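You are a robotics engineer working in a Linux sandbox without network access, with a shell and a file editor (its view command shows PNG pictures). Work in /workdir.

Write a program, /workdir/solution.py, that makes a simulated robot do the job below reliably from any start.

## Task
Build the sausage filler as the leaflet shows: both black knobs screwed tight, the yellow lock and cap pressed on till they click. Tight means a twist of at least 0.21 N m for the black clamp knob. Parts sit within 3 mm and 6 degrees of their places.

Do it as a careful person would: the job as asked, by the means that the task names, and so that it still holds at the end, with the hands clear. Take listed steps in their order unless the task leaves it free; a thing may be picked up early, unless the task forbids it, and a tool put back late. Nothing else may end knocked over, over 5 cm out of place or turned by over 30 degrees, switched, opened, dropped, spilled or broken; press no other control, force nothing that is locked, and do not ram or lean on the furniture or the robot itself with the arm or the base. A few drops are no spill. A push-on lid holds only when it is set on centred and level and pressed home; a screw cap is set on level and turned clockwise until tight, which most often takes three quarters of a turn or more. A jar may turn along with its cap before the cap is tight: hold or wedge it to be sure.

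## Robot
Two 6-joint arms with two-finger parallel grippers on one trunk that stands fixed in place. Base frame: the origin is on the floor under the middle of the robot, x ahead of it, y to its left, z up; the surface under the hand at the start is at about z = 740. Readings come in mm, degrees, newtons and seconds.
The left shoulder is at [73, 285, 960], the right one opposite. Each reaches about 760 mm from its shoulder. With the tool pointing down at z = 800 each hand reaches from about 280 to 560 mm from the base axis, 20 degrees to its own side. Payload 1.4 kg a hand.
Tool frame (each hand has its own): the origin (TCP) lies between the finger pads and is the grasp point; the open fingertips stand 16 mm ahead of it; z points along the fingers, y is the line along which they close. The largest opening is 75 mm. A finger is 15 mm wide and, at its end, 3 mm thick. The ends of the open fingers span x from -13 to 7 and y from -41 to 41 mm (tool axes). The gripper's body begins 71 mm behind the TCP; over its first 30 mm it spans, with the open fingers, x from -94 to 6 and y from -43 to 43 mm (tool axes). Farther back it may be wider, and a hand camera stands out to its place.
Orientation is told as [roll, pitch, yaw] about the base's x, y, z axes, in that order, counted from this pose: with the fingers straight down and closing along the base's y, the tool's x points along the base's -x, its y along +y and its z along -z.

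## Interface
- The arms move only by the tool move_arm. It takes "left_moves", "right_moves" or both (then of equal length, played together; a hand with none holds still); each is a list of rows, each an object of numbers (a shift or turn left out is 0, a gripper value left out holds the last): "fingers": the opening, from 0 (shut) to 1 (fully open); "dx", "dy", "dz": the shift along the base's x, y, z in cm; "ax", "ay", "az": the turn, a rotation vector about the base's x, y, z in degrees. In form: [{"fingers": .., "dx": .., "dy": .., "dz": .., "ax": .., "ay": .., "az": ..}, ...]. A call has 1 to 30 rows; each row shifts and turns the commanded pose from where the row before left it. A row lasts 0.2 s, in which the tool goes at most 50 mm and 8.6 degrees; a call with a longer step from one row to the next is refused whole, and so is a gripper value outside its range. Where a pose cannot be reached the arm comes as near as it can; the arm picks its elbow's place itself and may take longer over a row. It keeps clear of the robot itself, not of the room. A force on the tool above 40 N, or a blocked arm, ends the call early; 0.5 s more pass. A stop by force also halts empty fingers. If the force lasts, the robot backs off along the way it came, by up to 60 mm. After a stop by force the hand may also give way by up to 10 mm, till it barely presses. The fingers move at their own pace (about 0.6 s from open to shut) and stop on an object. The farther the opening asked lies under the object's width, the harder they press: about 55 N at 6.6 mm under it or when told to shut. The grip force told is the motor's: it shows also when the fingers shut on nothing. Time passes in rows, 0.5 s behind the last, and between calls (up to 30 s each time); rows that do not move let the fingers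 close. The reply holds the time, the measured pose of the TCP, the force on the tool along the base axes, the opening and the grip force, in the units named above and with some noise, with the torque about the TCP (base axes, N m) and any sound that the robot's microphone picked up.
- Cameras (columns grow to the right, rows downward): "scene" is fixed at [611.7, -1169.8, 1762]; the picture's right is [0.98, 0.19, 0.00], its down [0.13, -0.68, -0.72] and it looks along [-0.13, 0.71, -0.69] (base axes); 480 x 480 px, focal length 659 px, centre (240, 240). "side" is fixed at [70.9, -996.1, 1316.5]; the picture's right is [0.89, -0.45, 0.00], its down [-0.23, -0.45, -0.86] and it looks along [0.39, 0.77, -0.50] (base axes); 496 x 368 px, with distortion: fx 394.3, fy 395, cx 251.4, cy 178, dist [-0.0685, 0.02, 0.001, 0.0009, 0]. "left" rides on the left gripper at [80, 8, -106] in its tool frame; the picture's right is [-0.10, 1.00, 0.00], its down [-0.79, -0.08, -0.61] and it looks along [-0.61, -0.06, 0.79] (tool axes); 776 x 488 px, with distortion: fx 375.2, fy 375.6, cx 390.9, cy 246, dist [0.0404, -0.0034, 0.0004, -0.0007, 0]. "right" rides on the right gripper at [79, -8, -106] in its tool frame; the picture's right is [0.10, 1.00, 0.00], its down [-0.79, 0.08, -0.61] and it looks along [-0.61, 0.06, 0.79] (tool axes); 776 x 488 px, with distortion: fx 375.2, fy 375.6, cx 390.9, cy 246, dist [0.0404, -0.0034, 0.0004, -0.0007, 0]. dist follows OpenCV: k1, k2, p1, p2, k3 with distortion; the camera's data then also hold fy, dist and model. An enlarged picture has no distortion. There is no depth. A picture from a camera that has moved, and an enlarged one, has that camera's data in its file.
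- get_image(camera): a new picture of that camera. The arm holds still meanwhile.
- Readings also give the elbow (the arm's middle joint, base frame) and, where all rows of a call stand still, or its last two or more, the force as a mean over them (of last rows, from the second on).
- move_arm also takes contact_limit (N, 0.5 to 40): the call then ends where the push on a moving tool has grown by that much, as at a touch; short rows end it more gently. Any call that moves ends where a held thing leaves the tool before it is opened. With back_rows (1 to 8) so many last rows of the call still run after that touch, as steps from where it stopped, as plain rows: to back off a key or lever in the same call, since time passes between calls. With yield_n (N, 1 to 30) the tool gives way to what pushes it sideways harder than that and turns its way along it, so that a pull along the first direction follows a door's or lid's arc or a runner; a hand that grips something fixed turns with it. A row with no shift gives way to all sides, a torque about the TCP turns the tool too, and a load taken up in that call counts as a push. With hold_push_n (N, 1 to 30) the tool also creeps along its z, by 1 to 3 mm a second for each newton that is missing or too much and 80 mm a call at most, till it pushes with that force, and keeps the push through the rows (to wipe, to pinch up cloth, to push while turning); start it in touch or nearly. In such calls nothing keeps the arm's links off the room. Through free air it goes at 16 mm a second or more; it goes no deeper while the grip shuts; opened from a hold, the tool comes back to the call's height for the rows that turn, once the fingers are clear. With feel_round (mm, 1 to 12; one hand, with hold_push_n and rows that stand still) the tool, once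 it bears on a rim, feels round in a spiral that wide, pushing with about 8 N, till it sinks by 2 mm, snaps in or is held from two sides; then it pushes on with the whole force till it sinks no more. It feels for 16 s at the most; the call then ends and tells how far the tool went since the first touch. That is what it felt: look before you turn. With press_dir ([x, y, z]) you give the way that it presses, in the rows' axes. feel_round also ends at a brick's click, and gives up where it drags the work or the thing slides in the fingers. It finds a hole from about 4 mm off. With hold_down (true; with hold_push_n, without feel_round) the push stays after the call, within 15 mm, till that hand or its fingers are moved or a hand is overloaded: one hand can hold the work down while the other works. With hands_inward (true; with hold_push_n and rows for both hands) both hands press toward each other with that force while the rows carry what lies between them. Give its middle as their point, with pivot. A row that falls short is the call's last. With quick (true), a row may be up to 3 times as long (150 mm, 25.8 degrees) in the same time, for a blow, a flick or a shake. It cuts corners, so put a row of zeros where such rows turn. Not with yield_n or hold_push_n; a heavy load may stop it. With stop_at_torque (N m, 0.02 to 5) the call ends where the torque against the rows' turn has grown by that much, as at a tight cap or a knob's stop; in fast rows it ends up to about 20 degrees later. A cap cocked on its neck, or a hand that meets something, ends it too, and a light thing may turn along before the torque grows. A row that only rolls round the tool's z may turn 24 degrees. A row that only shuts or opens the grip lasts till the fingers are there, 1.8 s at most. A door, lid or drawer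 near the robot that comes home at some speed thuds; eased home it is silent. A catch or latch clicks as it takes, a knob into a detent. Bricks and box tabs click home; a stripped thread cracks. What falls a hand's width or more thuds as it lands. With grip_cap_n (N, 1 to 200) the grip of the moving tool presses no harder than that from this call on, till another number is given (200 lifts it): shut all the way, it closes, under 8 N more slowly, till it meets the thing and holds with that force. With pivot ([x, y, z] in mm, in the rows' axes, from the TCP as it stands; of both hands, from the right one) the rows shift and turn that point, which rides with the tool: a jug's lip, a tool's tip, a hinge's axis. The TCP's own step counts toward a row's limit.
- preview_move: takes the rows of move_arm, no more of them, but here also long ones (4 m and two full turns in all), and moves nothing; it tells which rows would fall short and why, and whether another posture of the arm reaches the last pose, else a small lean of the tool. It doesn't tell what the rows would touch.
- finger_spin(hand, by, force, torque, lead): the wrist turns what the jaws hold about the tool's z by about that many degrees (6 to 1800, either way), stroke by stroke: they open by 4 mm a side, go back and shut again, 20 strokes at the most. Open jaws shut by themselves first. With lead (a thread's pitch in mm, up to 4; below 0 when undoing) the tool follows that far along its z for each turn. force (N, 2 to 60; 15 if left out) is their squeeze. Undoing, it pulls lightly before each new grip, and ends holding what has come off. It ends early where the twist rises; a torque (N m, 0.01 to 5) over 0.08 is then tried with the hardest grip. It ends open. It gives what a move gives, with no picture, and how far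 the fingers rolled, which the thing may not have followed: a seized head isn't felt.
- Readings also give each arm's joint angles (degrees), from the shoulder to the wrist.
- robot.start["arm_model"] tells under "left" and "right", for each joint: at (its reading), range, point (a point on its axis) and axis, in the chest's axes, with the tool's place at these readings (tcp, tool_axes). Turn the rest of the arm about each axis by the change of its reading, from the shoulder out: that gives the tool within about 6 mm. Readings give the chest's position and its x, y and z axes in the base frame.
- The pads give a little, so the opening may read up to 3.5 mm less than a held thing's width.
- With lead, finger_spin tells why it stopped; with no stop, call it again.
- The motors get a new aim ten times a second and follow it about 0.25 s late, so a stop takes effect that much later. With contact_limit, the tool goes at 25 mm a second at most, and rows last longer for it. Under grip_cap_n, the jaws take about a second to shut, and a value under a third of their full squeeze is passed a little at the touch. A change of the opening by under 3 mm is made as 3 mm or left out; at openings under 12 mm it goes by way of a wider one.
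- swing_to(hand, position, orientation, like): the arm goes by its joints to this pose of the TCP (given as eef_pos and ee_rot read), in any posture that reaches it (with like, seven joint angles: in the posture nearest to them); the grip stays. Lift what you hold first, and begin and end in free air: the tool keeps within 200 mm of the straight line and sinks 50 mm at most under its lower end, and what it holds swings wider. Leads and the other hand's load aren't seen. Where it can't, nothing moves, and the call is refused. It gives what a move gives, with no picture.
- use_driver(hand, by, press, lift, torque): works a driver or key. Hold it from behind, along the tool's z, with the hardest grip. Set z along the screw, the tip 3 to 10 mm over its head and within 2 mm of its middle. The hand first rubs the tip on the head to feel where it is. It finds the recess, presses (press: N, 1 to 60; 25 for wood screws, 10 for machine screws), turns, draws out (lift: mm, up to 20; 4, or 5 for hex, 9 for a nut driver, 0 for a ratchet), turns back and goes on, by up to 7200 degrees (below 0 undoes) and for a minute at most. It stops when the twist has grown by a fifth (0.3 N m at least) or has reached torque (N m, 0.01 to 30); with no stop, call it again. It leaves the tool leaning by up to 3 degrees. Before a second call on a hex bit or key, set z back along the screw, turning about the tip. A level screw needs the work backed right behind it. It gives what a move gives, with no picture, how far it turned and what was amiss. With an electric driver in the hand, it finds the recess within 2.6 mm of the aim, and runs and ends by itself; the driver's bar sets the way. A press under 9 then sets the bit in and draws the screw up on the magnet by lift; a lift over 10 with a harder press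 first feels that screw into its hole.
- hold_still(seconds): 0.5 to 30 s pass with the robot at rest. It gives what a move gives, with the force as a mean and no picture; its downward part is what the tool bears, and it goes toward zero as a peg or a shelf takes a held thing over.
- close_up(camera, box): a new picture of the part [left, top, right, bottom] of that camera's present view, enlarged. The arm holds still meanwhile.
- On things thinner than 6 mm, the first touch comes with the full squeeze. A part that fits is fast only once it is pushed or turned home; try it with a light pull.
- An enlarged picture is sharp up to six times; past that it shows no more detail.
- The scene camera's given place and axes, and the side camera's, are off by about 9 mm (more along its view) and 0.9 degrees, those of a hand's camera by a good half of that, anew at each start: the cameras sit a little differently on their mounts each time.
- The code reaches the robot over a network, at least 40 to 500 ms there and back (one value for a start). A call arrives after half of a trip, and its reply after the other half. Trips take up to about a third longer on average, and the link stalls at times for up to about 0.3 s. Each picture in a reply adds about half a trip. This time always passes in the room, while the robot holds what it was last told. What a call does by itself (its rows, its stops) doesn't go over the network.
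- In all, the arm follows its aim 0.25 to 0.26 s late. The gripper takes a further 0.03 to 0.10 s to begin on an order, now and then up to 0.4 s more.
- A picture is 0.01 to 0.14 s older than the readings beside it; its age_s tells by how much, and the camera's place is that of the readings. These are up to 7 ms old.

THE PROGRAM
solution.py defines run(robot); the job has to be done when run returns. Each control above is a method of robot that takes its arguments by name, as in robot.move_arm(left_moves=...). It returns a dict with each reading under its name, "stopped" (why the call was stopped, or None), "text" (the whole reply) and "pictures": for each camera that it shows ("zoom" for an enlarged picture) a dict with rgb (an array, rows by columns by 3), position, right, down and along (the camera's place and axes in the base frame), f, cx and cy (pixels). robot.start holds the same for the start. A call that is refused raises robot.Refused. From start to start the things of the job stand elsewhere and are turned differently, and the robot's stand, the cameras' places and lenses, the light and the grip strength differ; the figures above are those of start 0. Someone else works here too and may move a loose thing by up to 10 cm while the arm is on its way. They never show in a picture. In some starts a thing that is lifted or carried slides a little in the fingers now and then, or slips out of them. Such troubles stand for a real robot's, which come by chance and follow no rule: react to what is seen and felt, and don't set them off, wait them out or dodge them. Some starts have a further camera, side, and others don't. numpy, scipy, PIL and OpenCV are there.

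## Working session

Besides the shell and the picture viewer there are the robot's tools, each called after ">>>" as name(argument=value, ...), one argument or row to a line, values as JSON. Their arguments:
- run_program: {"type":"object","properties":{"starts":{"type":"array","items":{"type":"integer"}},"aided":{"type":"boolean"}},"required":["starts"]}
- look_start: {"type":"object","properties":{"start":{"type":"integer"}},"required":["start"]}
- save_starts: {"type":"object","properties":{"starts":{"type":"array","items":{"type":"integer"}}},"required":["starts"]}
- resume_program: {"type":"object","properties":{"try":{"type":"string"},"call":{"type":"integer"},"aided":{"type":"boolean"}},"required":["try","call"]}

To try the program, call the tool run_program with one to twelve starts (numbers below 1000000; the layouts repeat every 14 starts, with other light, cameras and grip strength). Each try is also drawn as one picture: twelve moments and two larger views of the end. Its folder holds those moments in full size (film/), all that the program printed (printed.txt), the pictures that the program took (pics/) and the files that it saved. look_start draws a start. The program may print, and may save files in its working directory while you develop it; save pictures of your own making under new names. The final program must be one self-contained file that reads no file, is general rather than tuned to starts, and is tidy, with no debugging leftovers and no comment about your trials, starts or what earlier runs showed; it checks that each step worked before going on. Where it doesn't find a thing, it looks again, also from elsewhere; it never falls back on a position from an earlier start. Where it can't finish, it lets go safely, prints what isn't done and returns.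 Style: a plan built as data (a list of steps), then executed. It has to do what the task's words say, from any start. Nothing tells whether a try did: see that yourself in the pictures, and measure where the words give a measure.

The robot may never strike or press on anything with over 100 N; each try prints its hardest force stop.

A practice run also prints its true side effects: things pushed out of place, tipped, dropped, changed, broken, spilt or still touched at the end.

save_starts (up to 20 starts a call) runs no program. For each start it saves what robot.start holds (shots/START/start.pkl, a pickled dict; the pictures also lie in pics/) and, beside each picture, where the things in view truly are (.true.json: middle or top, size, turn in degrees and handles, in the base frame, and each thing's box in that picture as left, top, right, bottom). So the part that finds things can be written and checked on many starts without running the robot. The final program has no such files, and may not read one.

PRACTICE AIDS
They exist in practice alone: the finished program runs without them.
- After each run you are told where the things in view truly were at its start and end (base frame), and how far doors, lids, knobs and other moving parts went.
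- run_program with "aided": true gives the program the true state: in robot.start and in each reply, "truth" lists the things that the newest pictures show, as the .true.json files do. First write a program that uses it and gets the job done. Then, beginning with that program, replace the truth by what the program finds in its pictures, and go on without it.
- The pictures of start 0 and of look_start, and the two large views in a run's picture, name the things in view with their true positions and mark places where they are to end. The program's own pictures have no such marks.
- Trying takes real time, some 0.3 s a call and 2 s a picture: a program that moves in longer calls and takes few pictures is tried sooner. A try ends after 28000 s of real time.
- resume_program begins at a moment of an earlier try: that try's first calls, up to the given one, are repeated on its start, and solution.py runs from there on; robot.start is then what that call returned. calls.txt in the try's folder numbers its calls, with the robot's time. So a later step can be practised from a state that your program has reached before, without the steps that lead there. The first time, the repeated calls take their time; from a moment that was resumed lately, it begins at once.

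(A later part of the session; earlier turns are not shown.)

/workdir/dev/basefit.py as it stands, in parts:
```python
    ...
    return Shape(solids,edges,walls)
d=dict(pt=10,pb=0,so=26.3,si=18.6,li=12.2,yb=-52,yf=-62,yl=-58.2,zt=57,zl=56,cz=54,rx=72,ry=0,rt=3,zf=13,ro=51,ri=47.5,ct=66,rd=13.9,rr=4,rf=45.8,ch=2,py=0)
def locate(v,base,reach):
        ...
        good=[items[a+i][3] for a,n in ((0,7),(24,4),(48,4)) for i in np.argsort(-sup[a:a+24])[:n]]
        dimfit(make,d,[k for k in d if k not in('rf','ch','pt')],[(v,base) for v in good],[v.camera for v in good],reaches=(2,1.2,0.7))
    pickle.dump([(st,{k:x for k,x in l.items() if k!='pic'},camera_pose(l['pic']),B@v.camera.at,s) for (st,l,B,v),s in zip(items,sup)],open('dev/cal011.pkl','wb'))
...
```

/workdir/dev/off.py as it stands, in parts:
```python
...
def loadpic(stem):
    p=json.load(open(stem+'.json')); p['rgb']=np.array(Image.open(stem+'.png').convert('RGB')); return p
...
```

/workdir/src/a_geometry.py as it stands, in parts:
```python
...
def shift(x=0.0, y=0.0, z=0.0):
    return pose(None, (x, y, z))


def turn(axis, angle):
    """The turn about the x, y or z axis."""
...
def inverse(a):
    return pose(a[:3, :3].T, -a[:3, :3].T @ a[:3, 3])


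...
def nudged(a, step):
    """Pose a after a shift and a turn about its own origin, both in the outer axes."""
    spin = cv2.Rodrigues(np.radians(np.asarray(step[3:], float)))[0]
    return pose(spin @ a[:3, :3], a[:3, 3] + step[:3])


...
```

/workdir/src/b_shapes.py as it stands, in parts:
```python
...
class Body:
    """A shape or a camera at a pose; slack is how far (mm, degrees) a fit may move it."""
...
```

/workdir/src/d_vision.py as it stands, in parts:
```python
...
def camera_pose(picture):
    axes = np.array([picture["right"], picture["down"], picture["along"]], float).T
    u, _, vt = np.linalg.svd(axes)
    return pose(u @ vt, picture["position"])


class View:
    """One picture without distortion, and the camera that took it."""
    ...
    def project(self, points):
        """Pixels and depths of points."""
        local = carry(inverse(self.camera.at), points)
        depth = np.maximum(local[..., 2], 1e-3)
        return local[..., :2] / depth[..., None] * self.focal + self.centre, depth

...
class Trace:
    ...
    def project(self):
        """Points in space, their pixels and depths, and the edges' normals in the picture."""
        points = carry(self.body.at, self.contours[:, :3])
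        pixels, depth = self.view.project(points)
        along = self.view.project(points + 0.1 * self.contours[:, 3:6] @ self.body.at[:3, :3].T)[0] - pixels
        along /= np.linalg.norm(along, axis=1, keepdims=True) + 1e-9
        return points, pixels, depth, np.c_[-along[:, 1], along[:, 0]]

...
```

View /tmp/m.png

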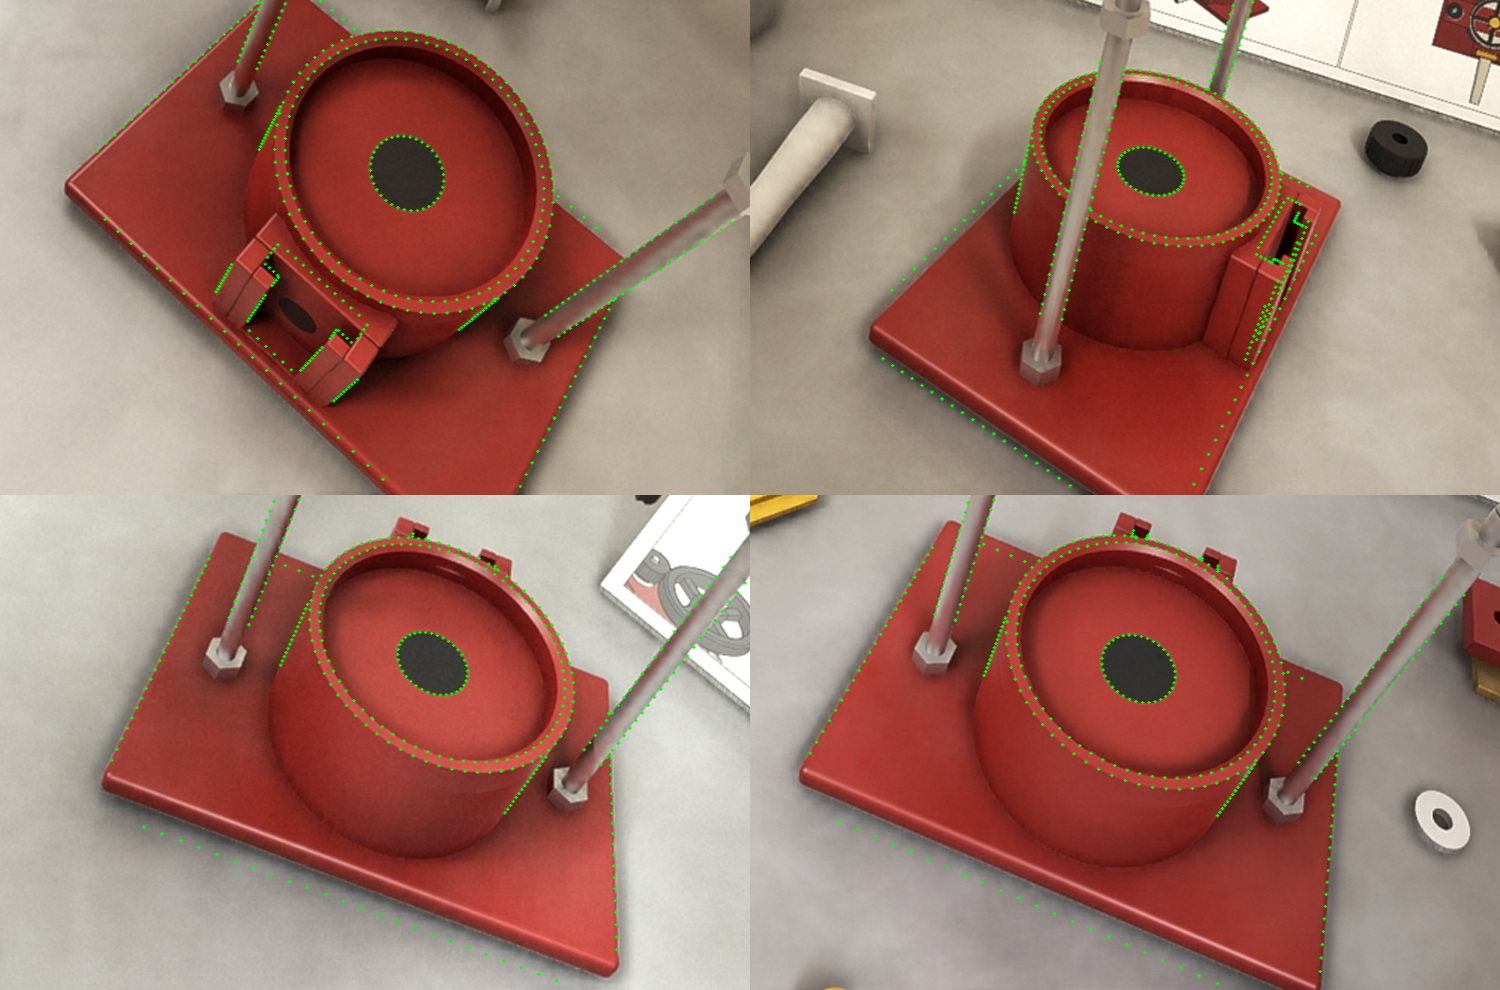

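```bash
cd /workdir; sed -i 's/ch=2,py=0)/ch=2,py=-6)/; s/yb=-52,yf=-62,yl=-58.2,zt=57,zl=56,cz=54,/yb=-52.4,yf=-63,yl=-58.8,zt=59,zl=56,cz=54.5,/; s/B=shift(\*t\[.centre.\]\[:2\],740)@turn(.z.,t\[.yaw.\])/&@shift(0,6,0)/; s/reaches=(2,1.2,0.7))/reaches=(3,2,1.2,0.7))/' dev/basefit.py; time python3 dev/basefit.py
```

```text
[0.52 0.7  0.63] 0.2861371418042672
{'pb': 2.55, 'so': 26.73, 'si': 18.47, 'li': 12.04, 'yb': -50.76, 'yf': -62.01, 'yl': -58.26, 'zt': 59.72, 'zl': 55.75, 'cz': 55.09, 'rx': 71.76, 'ry': 0.08, 'rt': 2.95, 'zf': 12.09, 'ro': 50.75, 'ri': 47.21, 'ct': 67.0, 'rd': 13.73, 'rr': 3.92, 'py': -5.98} rms px 0.35
[0.55 0.78 0.78] 0.30996607675196597
{'pb': 3.94, 'so': 26.69, 'si': 18.51, 'li': 12.04, 'yb': -49.91, 'yf': -61.68, 'yl': -57.57, 'zt': 60.0, 'zl': 55.31, 'cz': 55.26, 'rx': 71.71, 'ry': 0.06, 'rt': 2.91, 'zf': 12.1, 'ro': 50.72, 'ri': 47.17, 'ct': 67.18, 'rd': 13.72, 'rr': 3.93, 'py': -5.69} rms px 0.34
[0.59 0.8  0.81] 0.3184037704193072
{'pb': 5.27, 'so': 26.79, 'si': 18.5, 'li': 12.07, 'yb': -48.37, 'yf': -61.45, 'yl': -57.81, 'zt': 59.75, 'zl': 55.28, 'cz': 55.24, 'rx': 71.73, 'ry': 0.02, 'rt': 2.91, 'zf': 11.13, 'ro': 50.73, 'ri': 47.19, 'ct': 67.15, 'rd': 13.72, 'rr': 3.92, 'py': -5.14} rms px 0.32
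real	1m15.165s
user	1m26.080s
sys	0m1.229s
```

View /tmp/m.png

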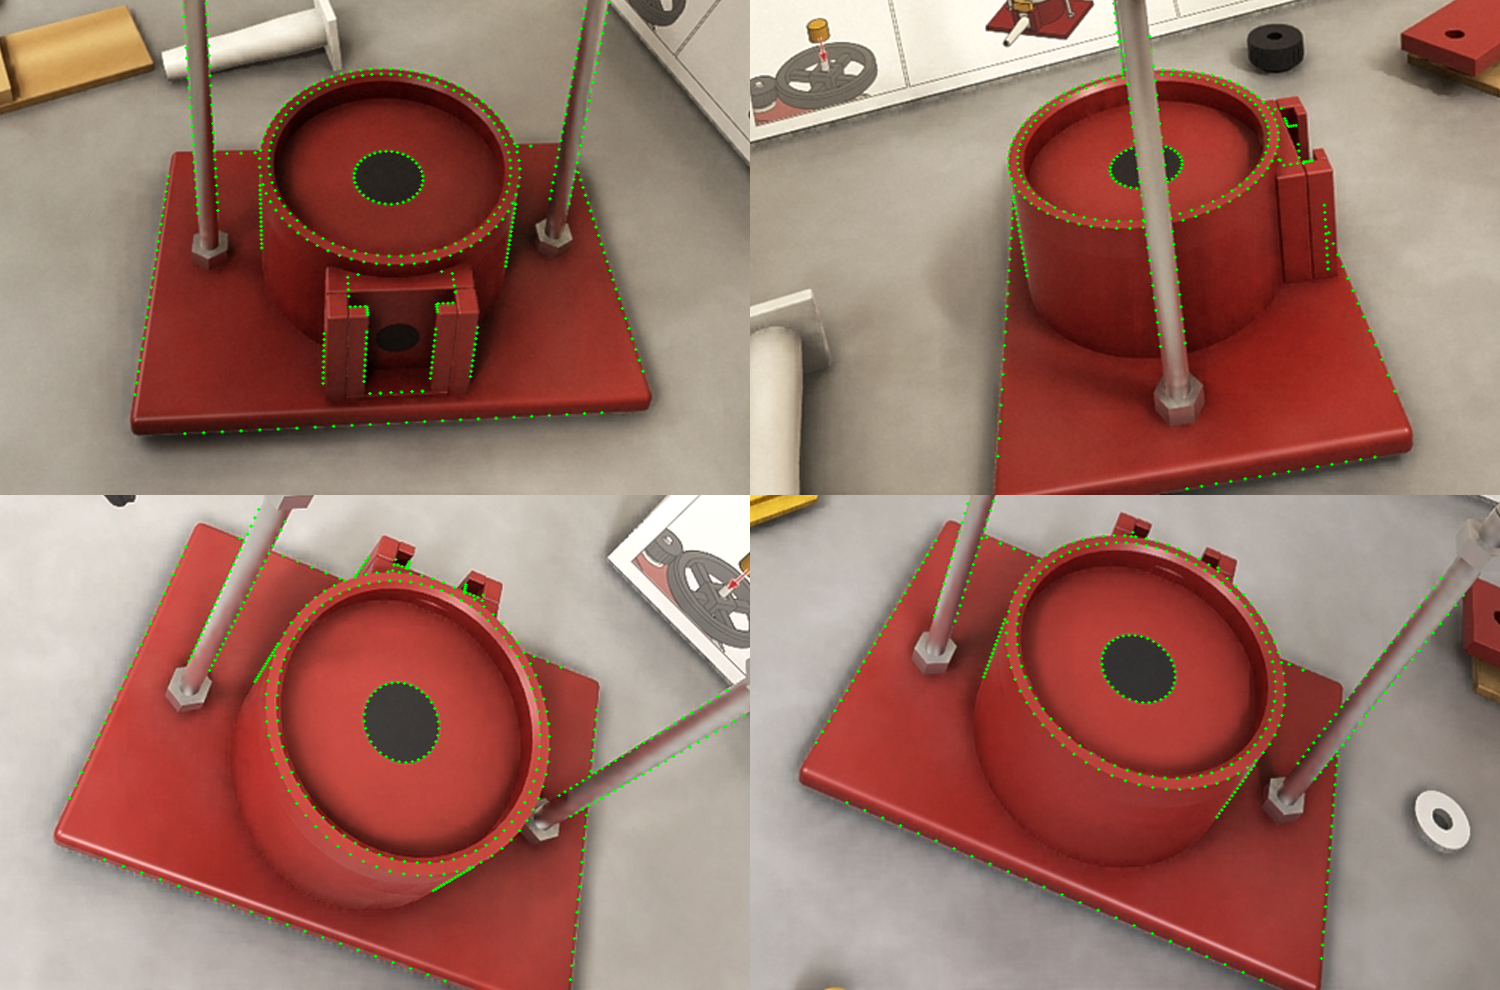

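```bash
cd /workdir; cat > /tmp/t.py <<'E'
exec(open('/workdir/dev/basefit.py').read().split("if __name__")[0])
from scipy.optimize import least_squares
D='runs/006_start0/pics/'
names=dict(pt=10,so=26,si=19,li=12,yb=-52,yf=-63,yl=-58,zt=58,zl=54,cz=56,rx=72,zf=13,cy=5,yl2=-63,zb=56)
def P(d): return dict(
 FL=(-94.5,-64.5,d['pt']-.7),FR=(94.5,-64.5,d['pt']-.7),BL=(-94.5,64.5,d['pt']-.7),BR=(94.5,64.5,d['pt']-.7),disc=(0,d['cy'],d['cz']),
 sLf=(-d['so'],d['yf'],d['zt']),sRf=(d['so'],d['yf'],d['zt']),sLb=(-d['so'],d['yb'],d['zt']),sRb=(d['so'],d['yb'],d['zt']),
 iLf=(-d['si'],d['yf'],d['zt']),iRf=(d['si'],d['yf'],d['zt']),iLb=(-d['si'],d['yb'],d['zt']),iRb=(d['si'],d['yb'],d['zt']),
 lLf=(-d['li'],d['yl2'],d['zl']),lRf=(d['li'],d['yl2'],d['zl']),lLb=(-d['li'],d['yl'],d['zl']),lRb=(d['li'],d['yl'],d['zl']),
 bL=(-d['so'],d['yf'],d['pt']),bR=(d['so'],d['yf'],d['pt']),fL=(-d['li'],d['yf'],d['zf']),fR=(d['li'],d['yf'],d['zf']),rodL=(-d['rx'],d['cy'],203))
obs={'045':(0,dict(sLf=(250,232),sRf=(529,263),sLb=(259,184),sRb=(531,214),iLf=(290,236),iRf=(489,259),iLb=(295,188),iRb=(494,210),lLf=(325,243),lRf=(454,257),lLb=(327,221),lRb=(457,238),bL=(259,317),bR=(503,344),fL=(326,315),fR=(440,329))),
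'046':(0,dict(FL=(961-776,384),FR=(1344-776,429),BR=(1325-776,210),disc=(1167-776,240))),
'053':(1,dict(sLf=(236,610-488),sRf=(553,667-488),sLb=(250,583-488),iLf=(281,618-488),iRf=(508,657-488),iLb=(290,590-488),iRb=(510,628-488),lLf=(319,626-488),lRf=(467,651-488),lLb=(323,612-488),lRb=(469,637-488),bL=(208,862-488),bR=(512,912-488),fL=(293,861-488),fR=(432,886-488),disc=(428,510-488))),
'054':(1,dict(FL=(892-776,910-488),BL=(1003-776,787-488),BR=(1319-776,827-488))),
'061':(2,dict(sLf=(322,1316-976),sRf=(499,1123-976),sLb=(289,1280-976),sRb=(463,1094-976),iLf=(346,1287-976),iRf=(477,1147-976),iRb=(441,1117-976),lLf=(375,1266-976),lRf=(456,1174-976),lLb=(359,1247-976),lRb=(441,1158-976),bL=(343,1401-976),disc=(196,1029-976),FR=(684,1042-976))),
'062':(2,dict(FR=(1388-776,1247-976),BL=(962-776,1335-976),BR=(1222-776,1126-976),rodL=(922-776,1138-976)))}
B=shift(525,-126,740)@turn('z',-24)
cams={};views={}
for k,(c,o) in obs.items():
    p=loadpic(D+k+'_zoom'); cams.setdefault(c,Body(None,inverse(B)@camera_pose(p))); views[k]=View(p,cams[c])
c0={c:b.at for c,b in cams.items()}
def res(x):
    d=dict(zip(names,x[18:])); Q=P(d); r=[]
    for c in cams: cams[c].at=nudged(c0[c],x[6*c:6*c+6])
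    for k,(c,o) in obs.items():
        for n,uv in o.items(): r+=list(views[k].project(np.array(Q[n]))[0]-(np.array([775,487])-uv))
    return np.array(r)
s=least_squares(res,np.r_[np.zeros(18),list(names.values())],loss='soft_l1')
print(s.x[:18].reshape(3,6),dict(zip(names,s.x[18:].round(1).tolist())),np.abs(res(s.x)).mean())
pickle.dump({k:cams[c].at for k,(c,o) in obs.items()},open('dev/cams006.pkl','wb'))
E
python3 /tmp/t.py
```

```text
[[-3.36 -3.1   3.81 -0.2  -0.81  0.23]
 [-3.79 -2.93  5.52 -1.52 -1.57  0.12]
 [-7.3   0.98  4.58 -0.64 -0.98  0.57]] {'pt': 13.2, 'so': 26.0, 'si': 18.8, 'li': 12.1, 'yb': -50.8, 'yf': -60.2, 'yl': -56.5, 'zt': 60.5, 'zl': 60.6, 'cz': 53.9, 'rx': 72.8, 'zf': 16.1, 'cy': 6.3, 'yl2': -60.8, 'zb': 84.6} 1.1506414732490602
```

```bash
cd /workdir; ls; wc -l src/* dev/*.py
```

```text
dev
mont.py
pics
runs
shots
solution.py
src
start0
truth.py
   81 src/a_geometry.py
  127 src/b_shapes.py
  170 src/d_vision.py
   36 dev/basefit.py
   13 dev/e1.py
   29 dev/e2.py
   21 dev/e3.py
   32 dev/e4.py
   24 dev/e5.py
   36 dev/e6.py
   30 dev/kin.py
   58 dev/lib0.py
   47 dev/off.py
  704 total
```

```bash
cd /workdir; cat src/a_geometry.py src/b_shapes.py src/d_vision.py
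```

```text
"""Builds the sausage filler of the leaflet with two arms, guided by the hand cameras.

Lengths are in mm and angles in degrees. A pose is a 4 x 4 matrix.
"""
import itertools

import cv2
import numpy as np
from scipy.spatial.transform import Rotation

cv2.setNumThreads(1)

TABLE = 740.0
UP = np.array([0.0, 0.0, 1.0])


class Failed(Exception):
    """A step could not be done."""


# ---------------------------------------------------------------- poses

def pose(rotation=None, position=(0, 0, 0)):
    out = np.eye(4)
    if rotation is not None:
        out[:3, :3] = rotation
    out[:3, 3] = position
    return out


def shift(x=0.0, y=0.0, z=0.0):
    return pose(None, (x, y, z))


def turn(axis, angle):
    """The turn about the x, y or z axis."""
    i, j = {"x": (1, 2), "y": (2, 0), "z": (0, 1)}[axis]
    out = np.eye(4)
    out[i, i] = out[j, j] = np.cos(np.radians(angle))
    out[j, i] = np.sin(np.radians(angle))
    out[i, j] = -out[j, i]
    return out


def inverse(a):
    return pose(a[:3, :3].T, -a[:3, :3].T @ a[:3, 3])


def carry(a, points):
    return np.asarray(points, float) @ a[:3, :3].T + a[:3, 3]


def nudged(a, step):
    """Pose a after a shift and a turn about its own origin, both in the outer axes."""
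    spin = cv2.Rodrigues(np.radians(np.asarray(step[3:], float)))[0]
    return pose(spin @ a[:3, :3], a[:3, 3] + step[:3])


def between(a, b):
    """The step that takes pose a to pose b."""
    spin = Rotation.from_matrix(b[:3, :3] @ a[:3, :3].T).as_rotvec(degrees=True)
    return np.r_[b[:3, 3] - a[:3, 3], spin]


def norm(v):
    return float(np.linalg.norm(v))


def wrap(angle, period=360.0):
    return (angle + period / 2) % period - period / 2


def bearing(v):
    return float(np.degrees(np.arctan2(v[1], v[0])))


def lean(a):
    """How far the z axis of a pose is from the vertical."""
    return float(np.degrees(np.arccos(np.clip(a[2, 2], -1, 1))))


# ---------------------------------------------------------------- solids

class Block:
    """A convex solid: a box, with corners cut off by further planes (normal, offset)."""

    def __init__(self, low, high, cuts=()):
        self.low, self.high = np.array(low, float), np.array(high, float)
        planes = [(*n, d) for n, d in zip(np.eye(3), self.high)]
        planes += [(*-n, -d) for n, d in zip(np.eye(3), self.low)]
        planes += [np.array(cut) / norm(cut[:3]) for cut in cuts]
        planes = np.array(planes, float)
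        self.normals, self.offsets = planes[:, :3], planes[:, 3]

    def distance(self, points):
        return (points @ self.normals.T - self.offsets).max(-1)

    def hides(self, eye, points):
        rate = (points - eye) @ self.normals.T
        rate[np.abs(rate) < 1e-9] = 1e-9
        t = (self.offsets - self.normals @ eye) / rate
        enter = np.where(rate < 0, t, 0).max(1)
        leave = np.where(rate > 0, t, 1).min(1)
        return (leave - enter) * np.linalg.norm(points - eye, axis=1) > 0.6


class Tube:
    """A solid or hollow cylinder along z."""

    def __init__(self, radius, bottom, top, bore=0.0, at=(0, 0)):
        self.radius, self.bore, self.at = radius, bore, np.array(at, float)
        self.low = np.r_[self.at - radius, bottom]
        self.high = np.r_[self.at + radius, top]

    def distance(self, points):
        r = np.hypot(points[..., 0] - self.at[0], points[..., 1] - self.at[1])
        side = np.maximum(r - self.radius, self.bore - r) if self.bore else r - self.radius
        return np.maximum(side, np.maximum(self.low[2] - points[..., 2], points[..., 2] - self.high[2]))

    def hides(self, eye, points):
        ray, start = points - eye, eye[:2] - self.at
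        a, b = (ray[:, :2] ** 2).sum(1) + 1e-9, ray[:, :2] @ start
        rise = np.where(np.abs(ray[:, 2]) < 1e-9, 1e-9, ray[:, 2])
        ends = np.sort([(self.low[2] - eye[2]) / rise, (self.high[2] - eye[2]) / rise], 0).clip(0, 1)

        def inside(radius):
            half = np.sqrt(np.maximum(b * b - a * (start @ start - radius ** 2), 0))
            return np.maximum(np.minimum((half - b) / a, ends[1]) - np.maximum((-half - b) / a, ends[0]), 0)

        return (inside(self.radius - 0.1) - inside(self.bore + 0.1)) * np.linalg.norm(ray, axis=1) > 0.6


def line(a, b, count=None, facing=(0, 0, 0)):
    """Points on a straight edge, each with the edge's direction and the side it shows to."""
    a, b = np.array(a, float), np.array(b, float)
    count = count or int(np.clip(norm(b - a) / 3, 4, 24))
    t = np.linspace(0.1, 0.9, count)[:, None]
    return np.c_[a + t * (b - a), np.tile(np.r_[(b - a) / norm(b - a), facing], (count, 1))]


def circle(radius, z, at=(0, 0), count=None):
    a = np.linspace(0, 2 * np.pi, count or int(np.clip(radius * 4, 24, 72)), endpoint=False)
    c, s = np.cos(a), np.sin(a)
    return np.c_[at[0] + radius * c, at[1] + radius * s, z + 0 * a, -s, c, np.zeros((len(a), 4))]


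def outline(corners):
    return np.vstack([line(a, b) for a, b in zip(corners, corners[1:] + corners[:1])])


def rectangle(x, y, z):
    return outline([(x, y, z), (-x, y, z), (-x, -y, z), (x, -y, z)])


def box_edges(low, high):
    corners = list(itertools.product(*zip(low, high)))
    return np.vstack([line(a, b) for a, b in itertools.combinations(corners, 2)
                      if np.count_nonzero(np.subtract(a, b)) == 1])


class Shape:
    """Solids, sharp edges and round walls (x, y, bottom, top, lower radius, upper radius)."""

    def __init__(self, solids, edges=(), walls=()):
        self.solids, self.walls = solids, walls
        self.edges = np.vstack(edges) if len(edges) else np.zeros((0, 9))
        self.low = np.min([s.low for s in solids], 0)
        self.high = np.max([s.high for s in solids], 0)
        self.middle, self.reach = (self.low + self.high) / 2, norm(self.high - self.low) / 2

    def distance(self, points):
        return np.min([s.distance(points) for s in self.solids], 0)

    def hides(self, eye, points):
        return np.any([s.hides(eye, points) for s in self.solids], 0)

    def contours(self, eye):
        """The sharp edges and the outlines of the round walls as seen from the eye."""
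        found = [self.edges[((eye - self.edges[:, :3]) * self.edges[:, 6:]).sum(1) >= 0]]
        for x, y, bottom, top, lower, upper in self.walls:
            away = eye[:2] - (x, y)
            slope = (upper - lower) / (top - bottom)
            ratio = (lower + slope * (eye[2] - bottom)) / max(norm(away), 1e-6)
            if abs(ratio) < 0.95:
                for a in np.arctan2(away[1], away[0]) + np.arccos(ratio) * np.array([1, -1]):
                    c, s = np.cos(a), np.sin(a)
                    found.append(line((x + lower * c, y + lower * s, bottom), (x + upper * c, y + upper * s, top)))
        return np.vstack(found)


class Body:
    """A shape or a camera at a pose; slack is how far (mm, degrees) a fit may move it."""

    def __init__(self, shape, at, slack=None):
        self.shape, self.at, self.slack = shape, at, slack

    def distance(self, points):
        return self.shape.distance(carry(inverse(self.at), points))

    def hides(self, eye, points):
        back = inverse(self.at)
        return self.shape.hides(carry(back, eye), carry(back, points))

    @property
    def middle(self):
        return carry(self.at, self.shape.middle)


# ---------------------------------------------------------------- pictures and model fitting

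def camera_pose(picture):
    axes = np.array([picture["right"], picture["down"], picture["along"]], float).T
    u, _, vt = np.linalg.svd(axes)
    return pose(u @ vt, picture["position"])


class View:
    """One picture without distortion, and the camera that took it."""

    def __init__(self, picture, camera, screens=()):
        self.camera, self.screens = camera, list(screens)
        self.focal = np.array([picture["f"], picture.get("fy", picture["f"])], float)
        self.centre = np.array([picture["cx"], picture["cy"]], float) - 0.5
        self.rgb = np.ascontiguousarray(picture["rgb"], np.uint8)
        if picture.get("dist") is not None:
            lens = np.array([[self.focal[0], 0, self.centre[0]], [0, self.focal[1], self.centre[1]], [0, 0, 1]])
            self.rgb = cv2.undistort(self.rgb, lens, np.array(picture["dist"], float))
        self.size = np.array(self.rgb.shape[1::-1])
        self.tone = cv2.GaussianBlur(np.log(self.rgb.astype(np.float32) + 25), (0, 0), 0.8)

    @property
    def eye(self):
        return self.camera.at[:3, 3]

    def project(self, points):
        """Pixels and depths of points."""
        local = carry(inverse(self.camera.at), points)
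        depth = np.maximum(local[..., 2], 1e-3)
        return local[..., :2] / depth[..., None] * self.focal + self.centre, depth

    def on_level(self, pixels, z):
        """Where the rays through pixels meet the level z."""
        flat = (np.asarray(pixels, float) - self.centre) / self.focal
        rays = np.concatenate([flat, np.ones_like(flat[..., :1])], -1) @ self.camera.at[:3, :3].T
        return self.eye + rays * ((z - self.eye[2]) / np.minimum(rays[..., 2:], -1e-3))

    def covers(self, pixels, border=3):
        return ((pixels >= border) & (pixels <= self.size - 1 - border)).all(-1)

    def sees(self, points, bodies=()):
        pixels, depth = self.project(points)
        seen = self.covers(pixels) & (depth > 20)
        for body in (*bodies, *self.screens):
            if seen.any() and self.looks_past(body, points[seen]):
                seen[seen] = ~body.hides(self.eye, points[seen])
        return seen

    def looks_past(self, body, points):
        rays, offset = points - self.eye, body.middle - self.eye
        t = np.clip(rays @ offset / (rays ** 2).sum(1), 0, 1)
        return (np.linalg.norm(t[:, None] * rays - offset, axis=1) < body.shape.reach).any()


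def sample(image, pixels):
    pixels = pixels.astype(np.float32)
    return cv2.remap(image, pixels[..., 0], pixels[..., 1], cv2.INTER_LINEAR, borderMode=cv2.BORDER_REPLICATE)


class Trace:
    """The edges of one body that one view shows, and the picture's edges near them."""

    def __init__(self, view, body, bodies):
        self.view, self.body = view, body
        contours = body.shape.contours(carry(inverse(body.at), view.eye))
        self.total = len(contours)
        self.contours = contours[view.sees(carry(body.at, contours[:, :3]), bodies)]

    def project(self):
        """Points in space, their pixels and depths, and the edges' normals in the picture."""
        points = carry(self.body.at, self.contours[:, :3])
        pixels, depth = self.view.project(points)
        along = self.view.project(points + 0.1 * self.contours[:, 3:6] @ self.body.at[:3, :3].T)[0] - pixels
        along /= np.linalg.norm(along, axis=1, keepdims=True) + 1e-9
        return points, pixels, depth, np.c_[-along[:, 1], along[:, 0]]

    def search(self, reach):
        """Finds the strongest few edges within reach (mm) across each point."""
        _, pixels, depth, normals = self.project()
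        self.scale = self.view.focal[0] / depth
        span = int(np.clip(reach * np.median(self.scale), 2, 40)) + 2
        strip = pixels[:, None] + np.arange(-span, span + 1)[None, :, None] * normals[:, None]
        beside = normals[:, None, ::-1] * (1.5, -1.5)
        tone = sum(sample(self.view.tone, strip + k * beside) for k in (-1, 0, 1)) / 3
        slope = np.linalg.norm(tone[:, 2:] - tone[:, :-2], axis=2) / 2
        slope *= self.view.covers(strip[:, 1:-1], 2)
        before, here, after = slope[:, :-2], slope[:, 1:-1], slope[:, 2:]
        peaks = np.where((here > before) & (here >= after) & (here > 0.012), here, 0)
        best = np.argsort(-peaks, axis=1)[:, :4]
        before, here, after, self.strength = (np.take_along_axis(a, best, 1) for a in (before, here, after, peaks))
        offset = best - span + 2 + 0.5 * (after - before) / np.maximum(2 * here - before - after, 1e-6)
        self.found = pixels[:, None] + offset[..., None] * normals[:, None]

    def misfit(self, width):
        """For each point: its miss (mm), the miss's rate with a shift of the point, and its weight."""
        points, pixels, depth, normals = self.project()
        miss = ((self.found - pixels[:, None]) * normals[:, None]).sum(2) / self.scale[:, None]
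        width = np.maximum(width, 0.8 / self.scale)[:, None]
        merit = np.minimum(self.strength, 0.15) ** 0.7 * np.exp(-0.5 * (miss / width) ** 2)
        best = merit.argmax(1)[:, None]
        miss, strength = (np.take_along_axis(a, best, 1)[:, 0] for a in (miss, self.strength))
        weight = np.minimum(strength / 0.04, 1) * np.maximum(1 - (miss / (2.5 * width[:, 0])) ** 2, 0) ** 2
        flat = (pixels - self.view.centre) / self.view.focal
        rate = np.c_[normals, -(normals * flat).sum(1)] @ self.view.camera.at[:3, :3].T
        return points, miss, rate, weight


def fit(views, bodies, others=(), reaches=(3, 1.5, 0.7)):
    """Moves the bodies and cameras that have slack till the bodies' edges lie on the pictures'.

    Gives for each body the share of its edges in view that were found, and how many those are.
    """
    free = [b for b in dict.fromkeys([*bodies, *(v.camera for v in views)]) if b.slack is not None]
    starts = [b.at for b in free]
    stiffness = np.concatenate([1 / np.array(b.slack, float) ** 2 for b in free] or [np.zeros(0)])
    traces = []
    for reach in reaches:
        traces = [Trace(view, body, (*bodies, *others)) for view in views for body in bodies]
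        traces = [trace for trace in traces if len(trace.contours) > 3]
        for trace in traces:
            trace.search(reach)
        for width in (0.6 * reach, 0.4 * reach, 0.3 * reach) if free else ():
            lhs = np.diag(stiffness)
            rhs = stiffness * np.concatenate([between(b.at, start) for b, start in zip(free, starts)])
            for trace in traces:
                points, miss, rate, weight = trace.misfit(width)
                rows = np.zeros((len(miss), 6 * len(free)))
                for mover, sign in ((trace.body, 1), (trace.view.camera, -1)):
                    if mover in free:
                        k = 6 * free.index(mover)
                        rows[:, k:k + 6] = sign * np.c_[rate, np.radians(np.cross(points - mover.at[:3, 3], rate))]
                weight /= (0.5 * width) ** 2 + (1.0 / trace.scale) ** 2 + 0.15 ** 2
                lhs += rows.T @ (weight[:, None] * rows)
                rhs += rows.T @ (weight * miss)
            for body, step in zip(free, np.linalg.solve(lhs, rhs).reshape(-1, 6)):
                body.at = nudged(body.at, step)
    support = []
    for body in bodies:
        weights = [trace.misfit(0.3)[3] for trace in traces if trace.body is body]
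        weights = np.concatenate(weights) if weights else np.zeros(0)
        support.append((float(weights.sum() / max(len(weights), 1)), len(weights)))
    return support


def slide(view, body, others, reach, step=None):
    """The shifts across the line of sight that best lay the body's edges on the picture's, best first."""
    trace = Trace(view, body, (body, *others))
    if len(trace.contours) < 8:
        return [np.zeros(3)]
    _, pixels, depth, normals = trace.project()
    scale = view.focal[0] / np.median(depth)
    step = step or max(reach / 16, 1 / scale)
    soft = cv2.GaussianBlur(view.tone, (0, 0), max(0.5 * step * scale, 0.5))
    slopes = np.dstack([cv2.Sobel(soft, -1, 1, 0), cv2.Sobel(soft, -1, 0, 1)]) * np.float32(step * scale / 8)
    ticks = np.arange(-int(reach / step), int(reach / step) + 1) * step
    grid = np.stack(np.meshgrid(ticks, ticks), -1)
    every = slice(None, None, len(pixels) // 200 + 1)
    spots = pixels[every] + grid.reshape(-1, 1, 2) * scale
    normals = normals[every].astype(np.float32)
    across, down = sample(slopes[..., :3], spots), sample(slopes[..., 3:], spots)
    right = np.linalg.norm(across * normals[:, :1] + down * normals[:, 1:], axis=2)
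    wrong = np.linalg.norm(down * normals[:, :1] - across * normals[:, 1:], axis=2)
    score = (np.sqrt(np.clip(right - wrong, 0, 0.25)) * view.covers(spots)).mean(1).reshape(grid.shape[:2])
    score = score.astype(np.float32)
    peaks = np.argwhere(score == cv2.dilate(score, np.ones((3, 3))))
    peaks = sorted(peaks.tolist(), key=lambda at: -score[at[0], at[1]])[:4]
    return [view.camera.at[:3, :2] @ grid[row, column] for row, column in peaks]
```

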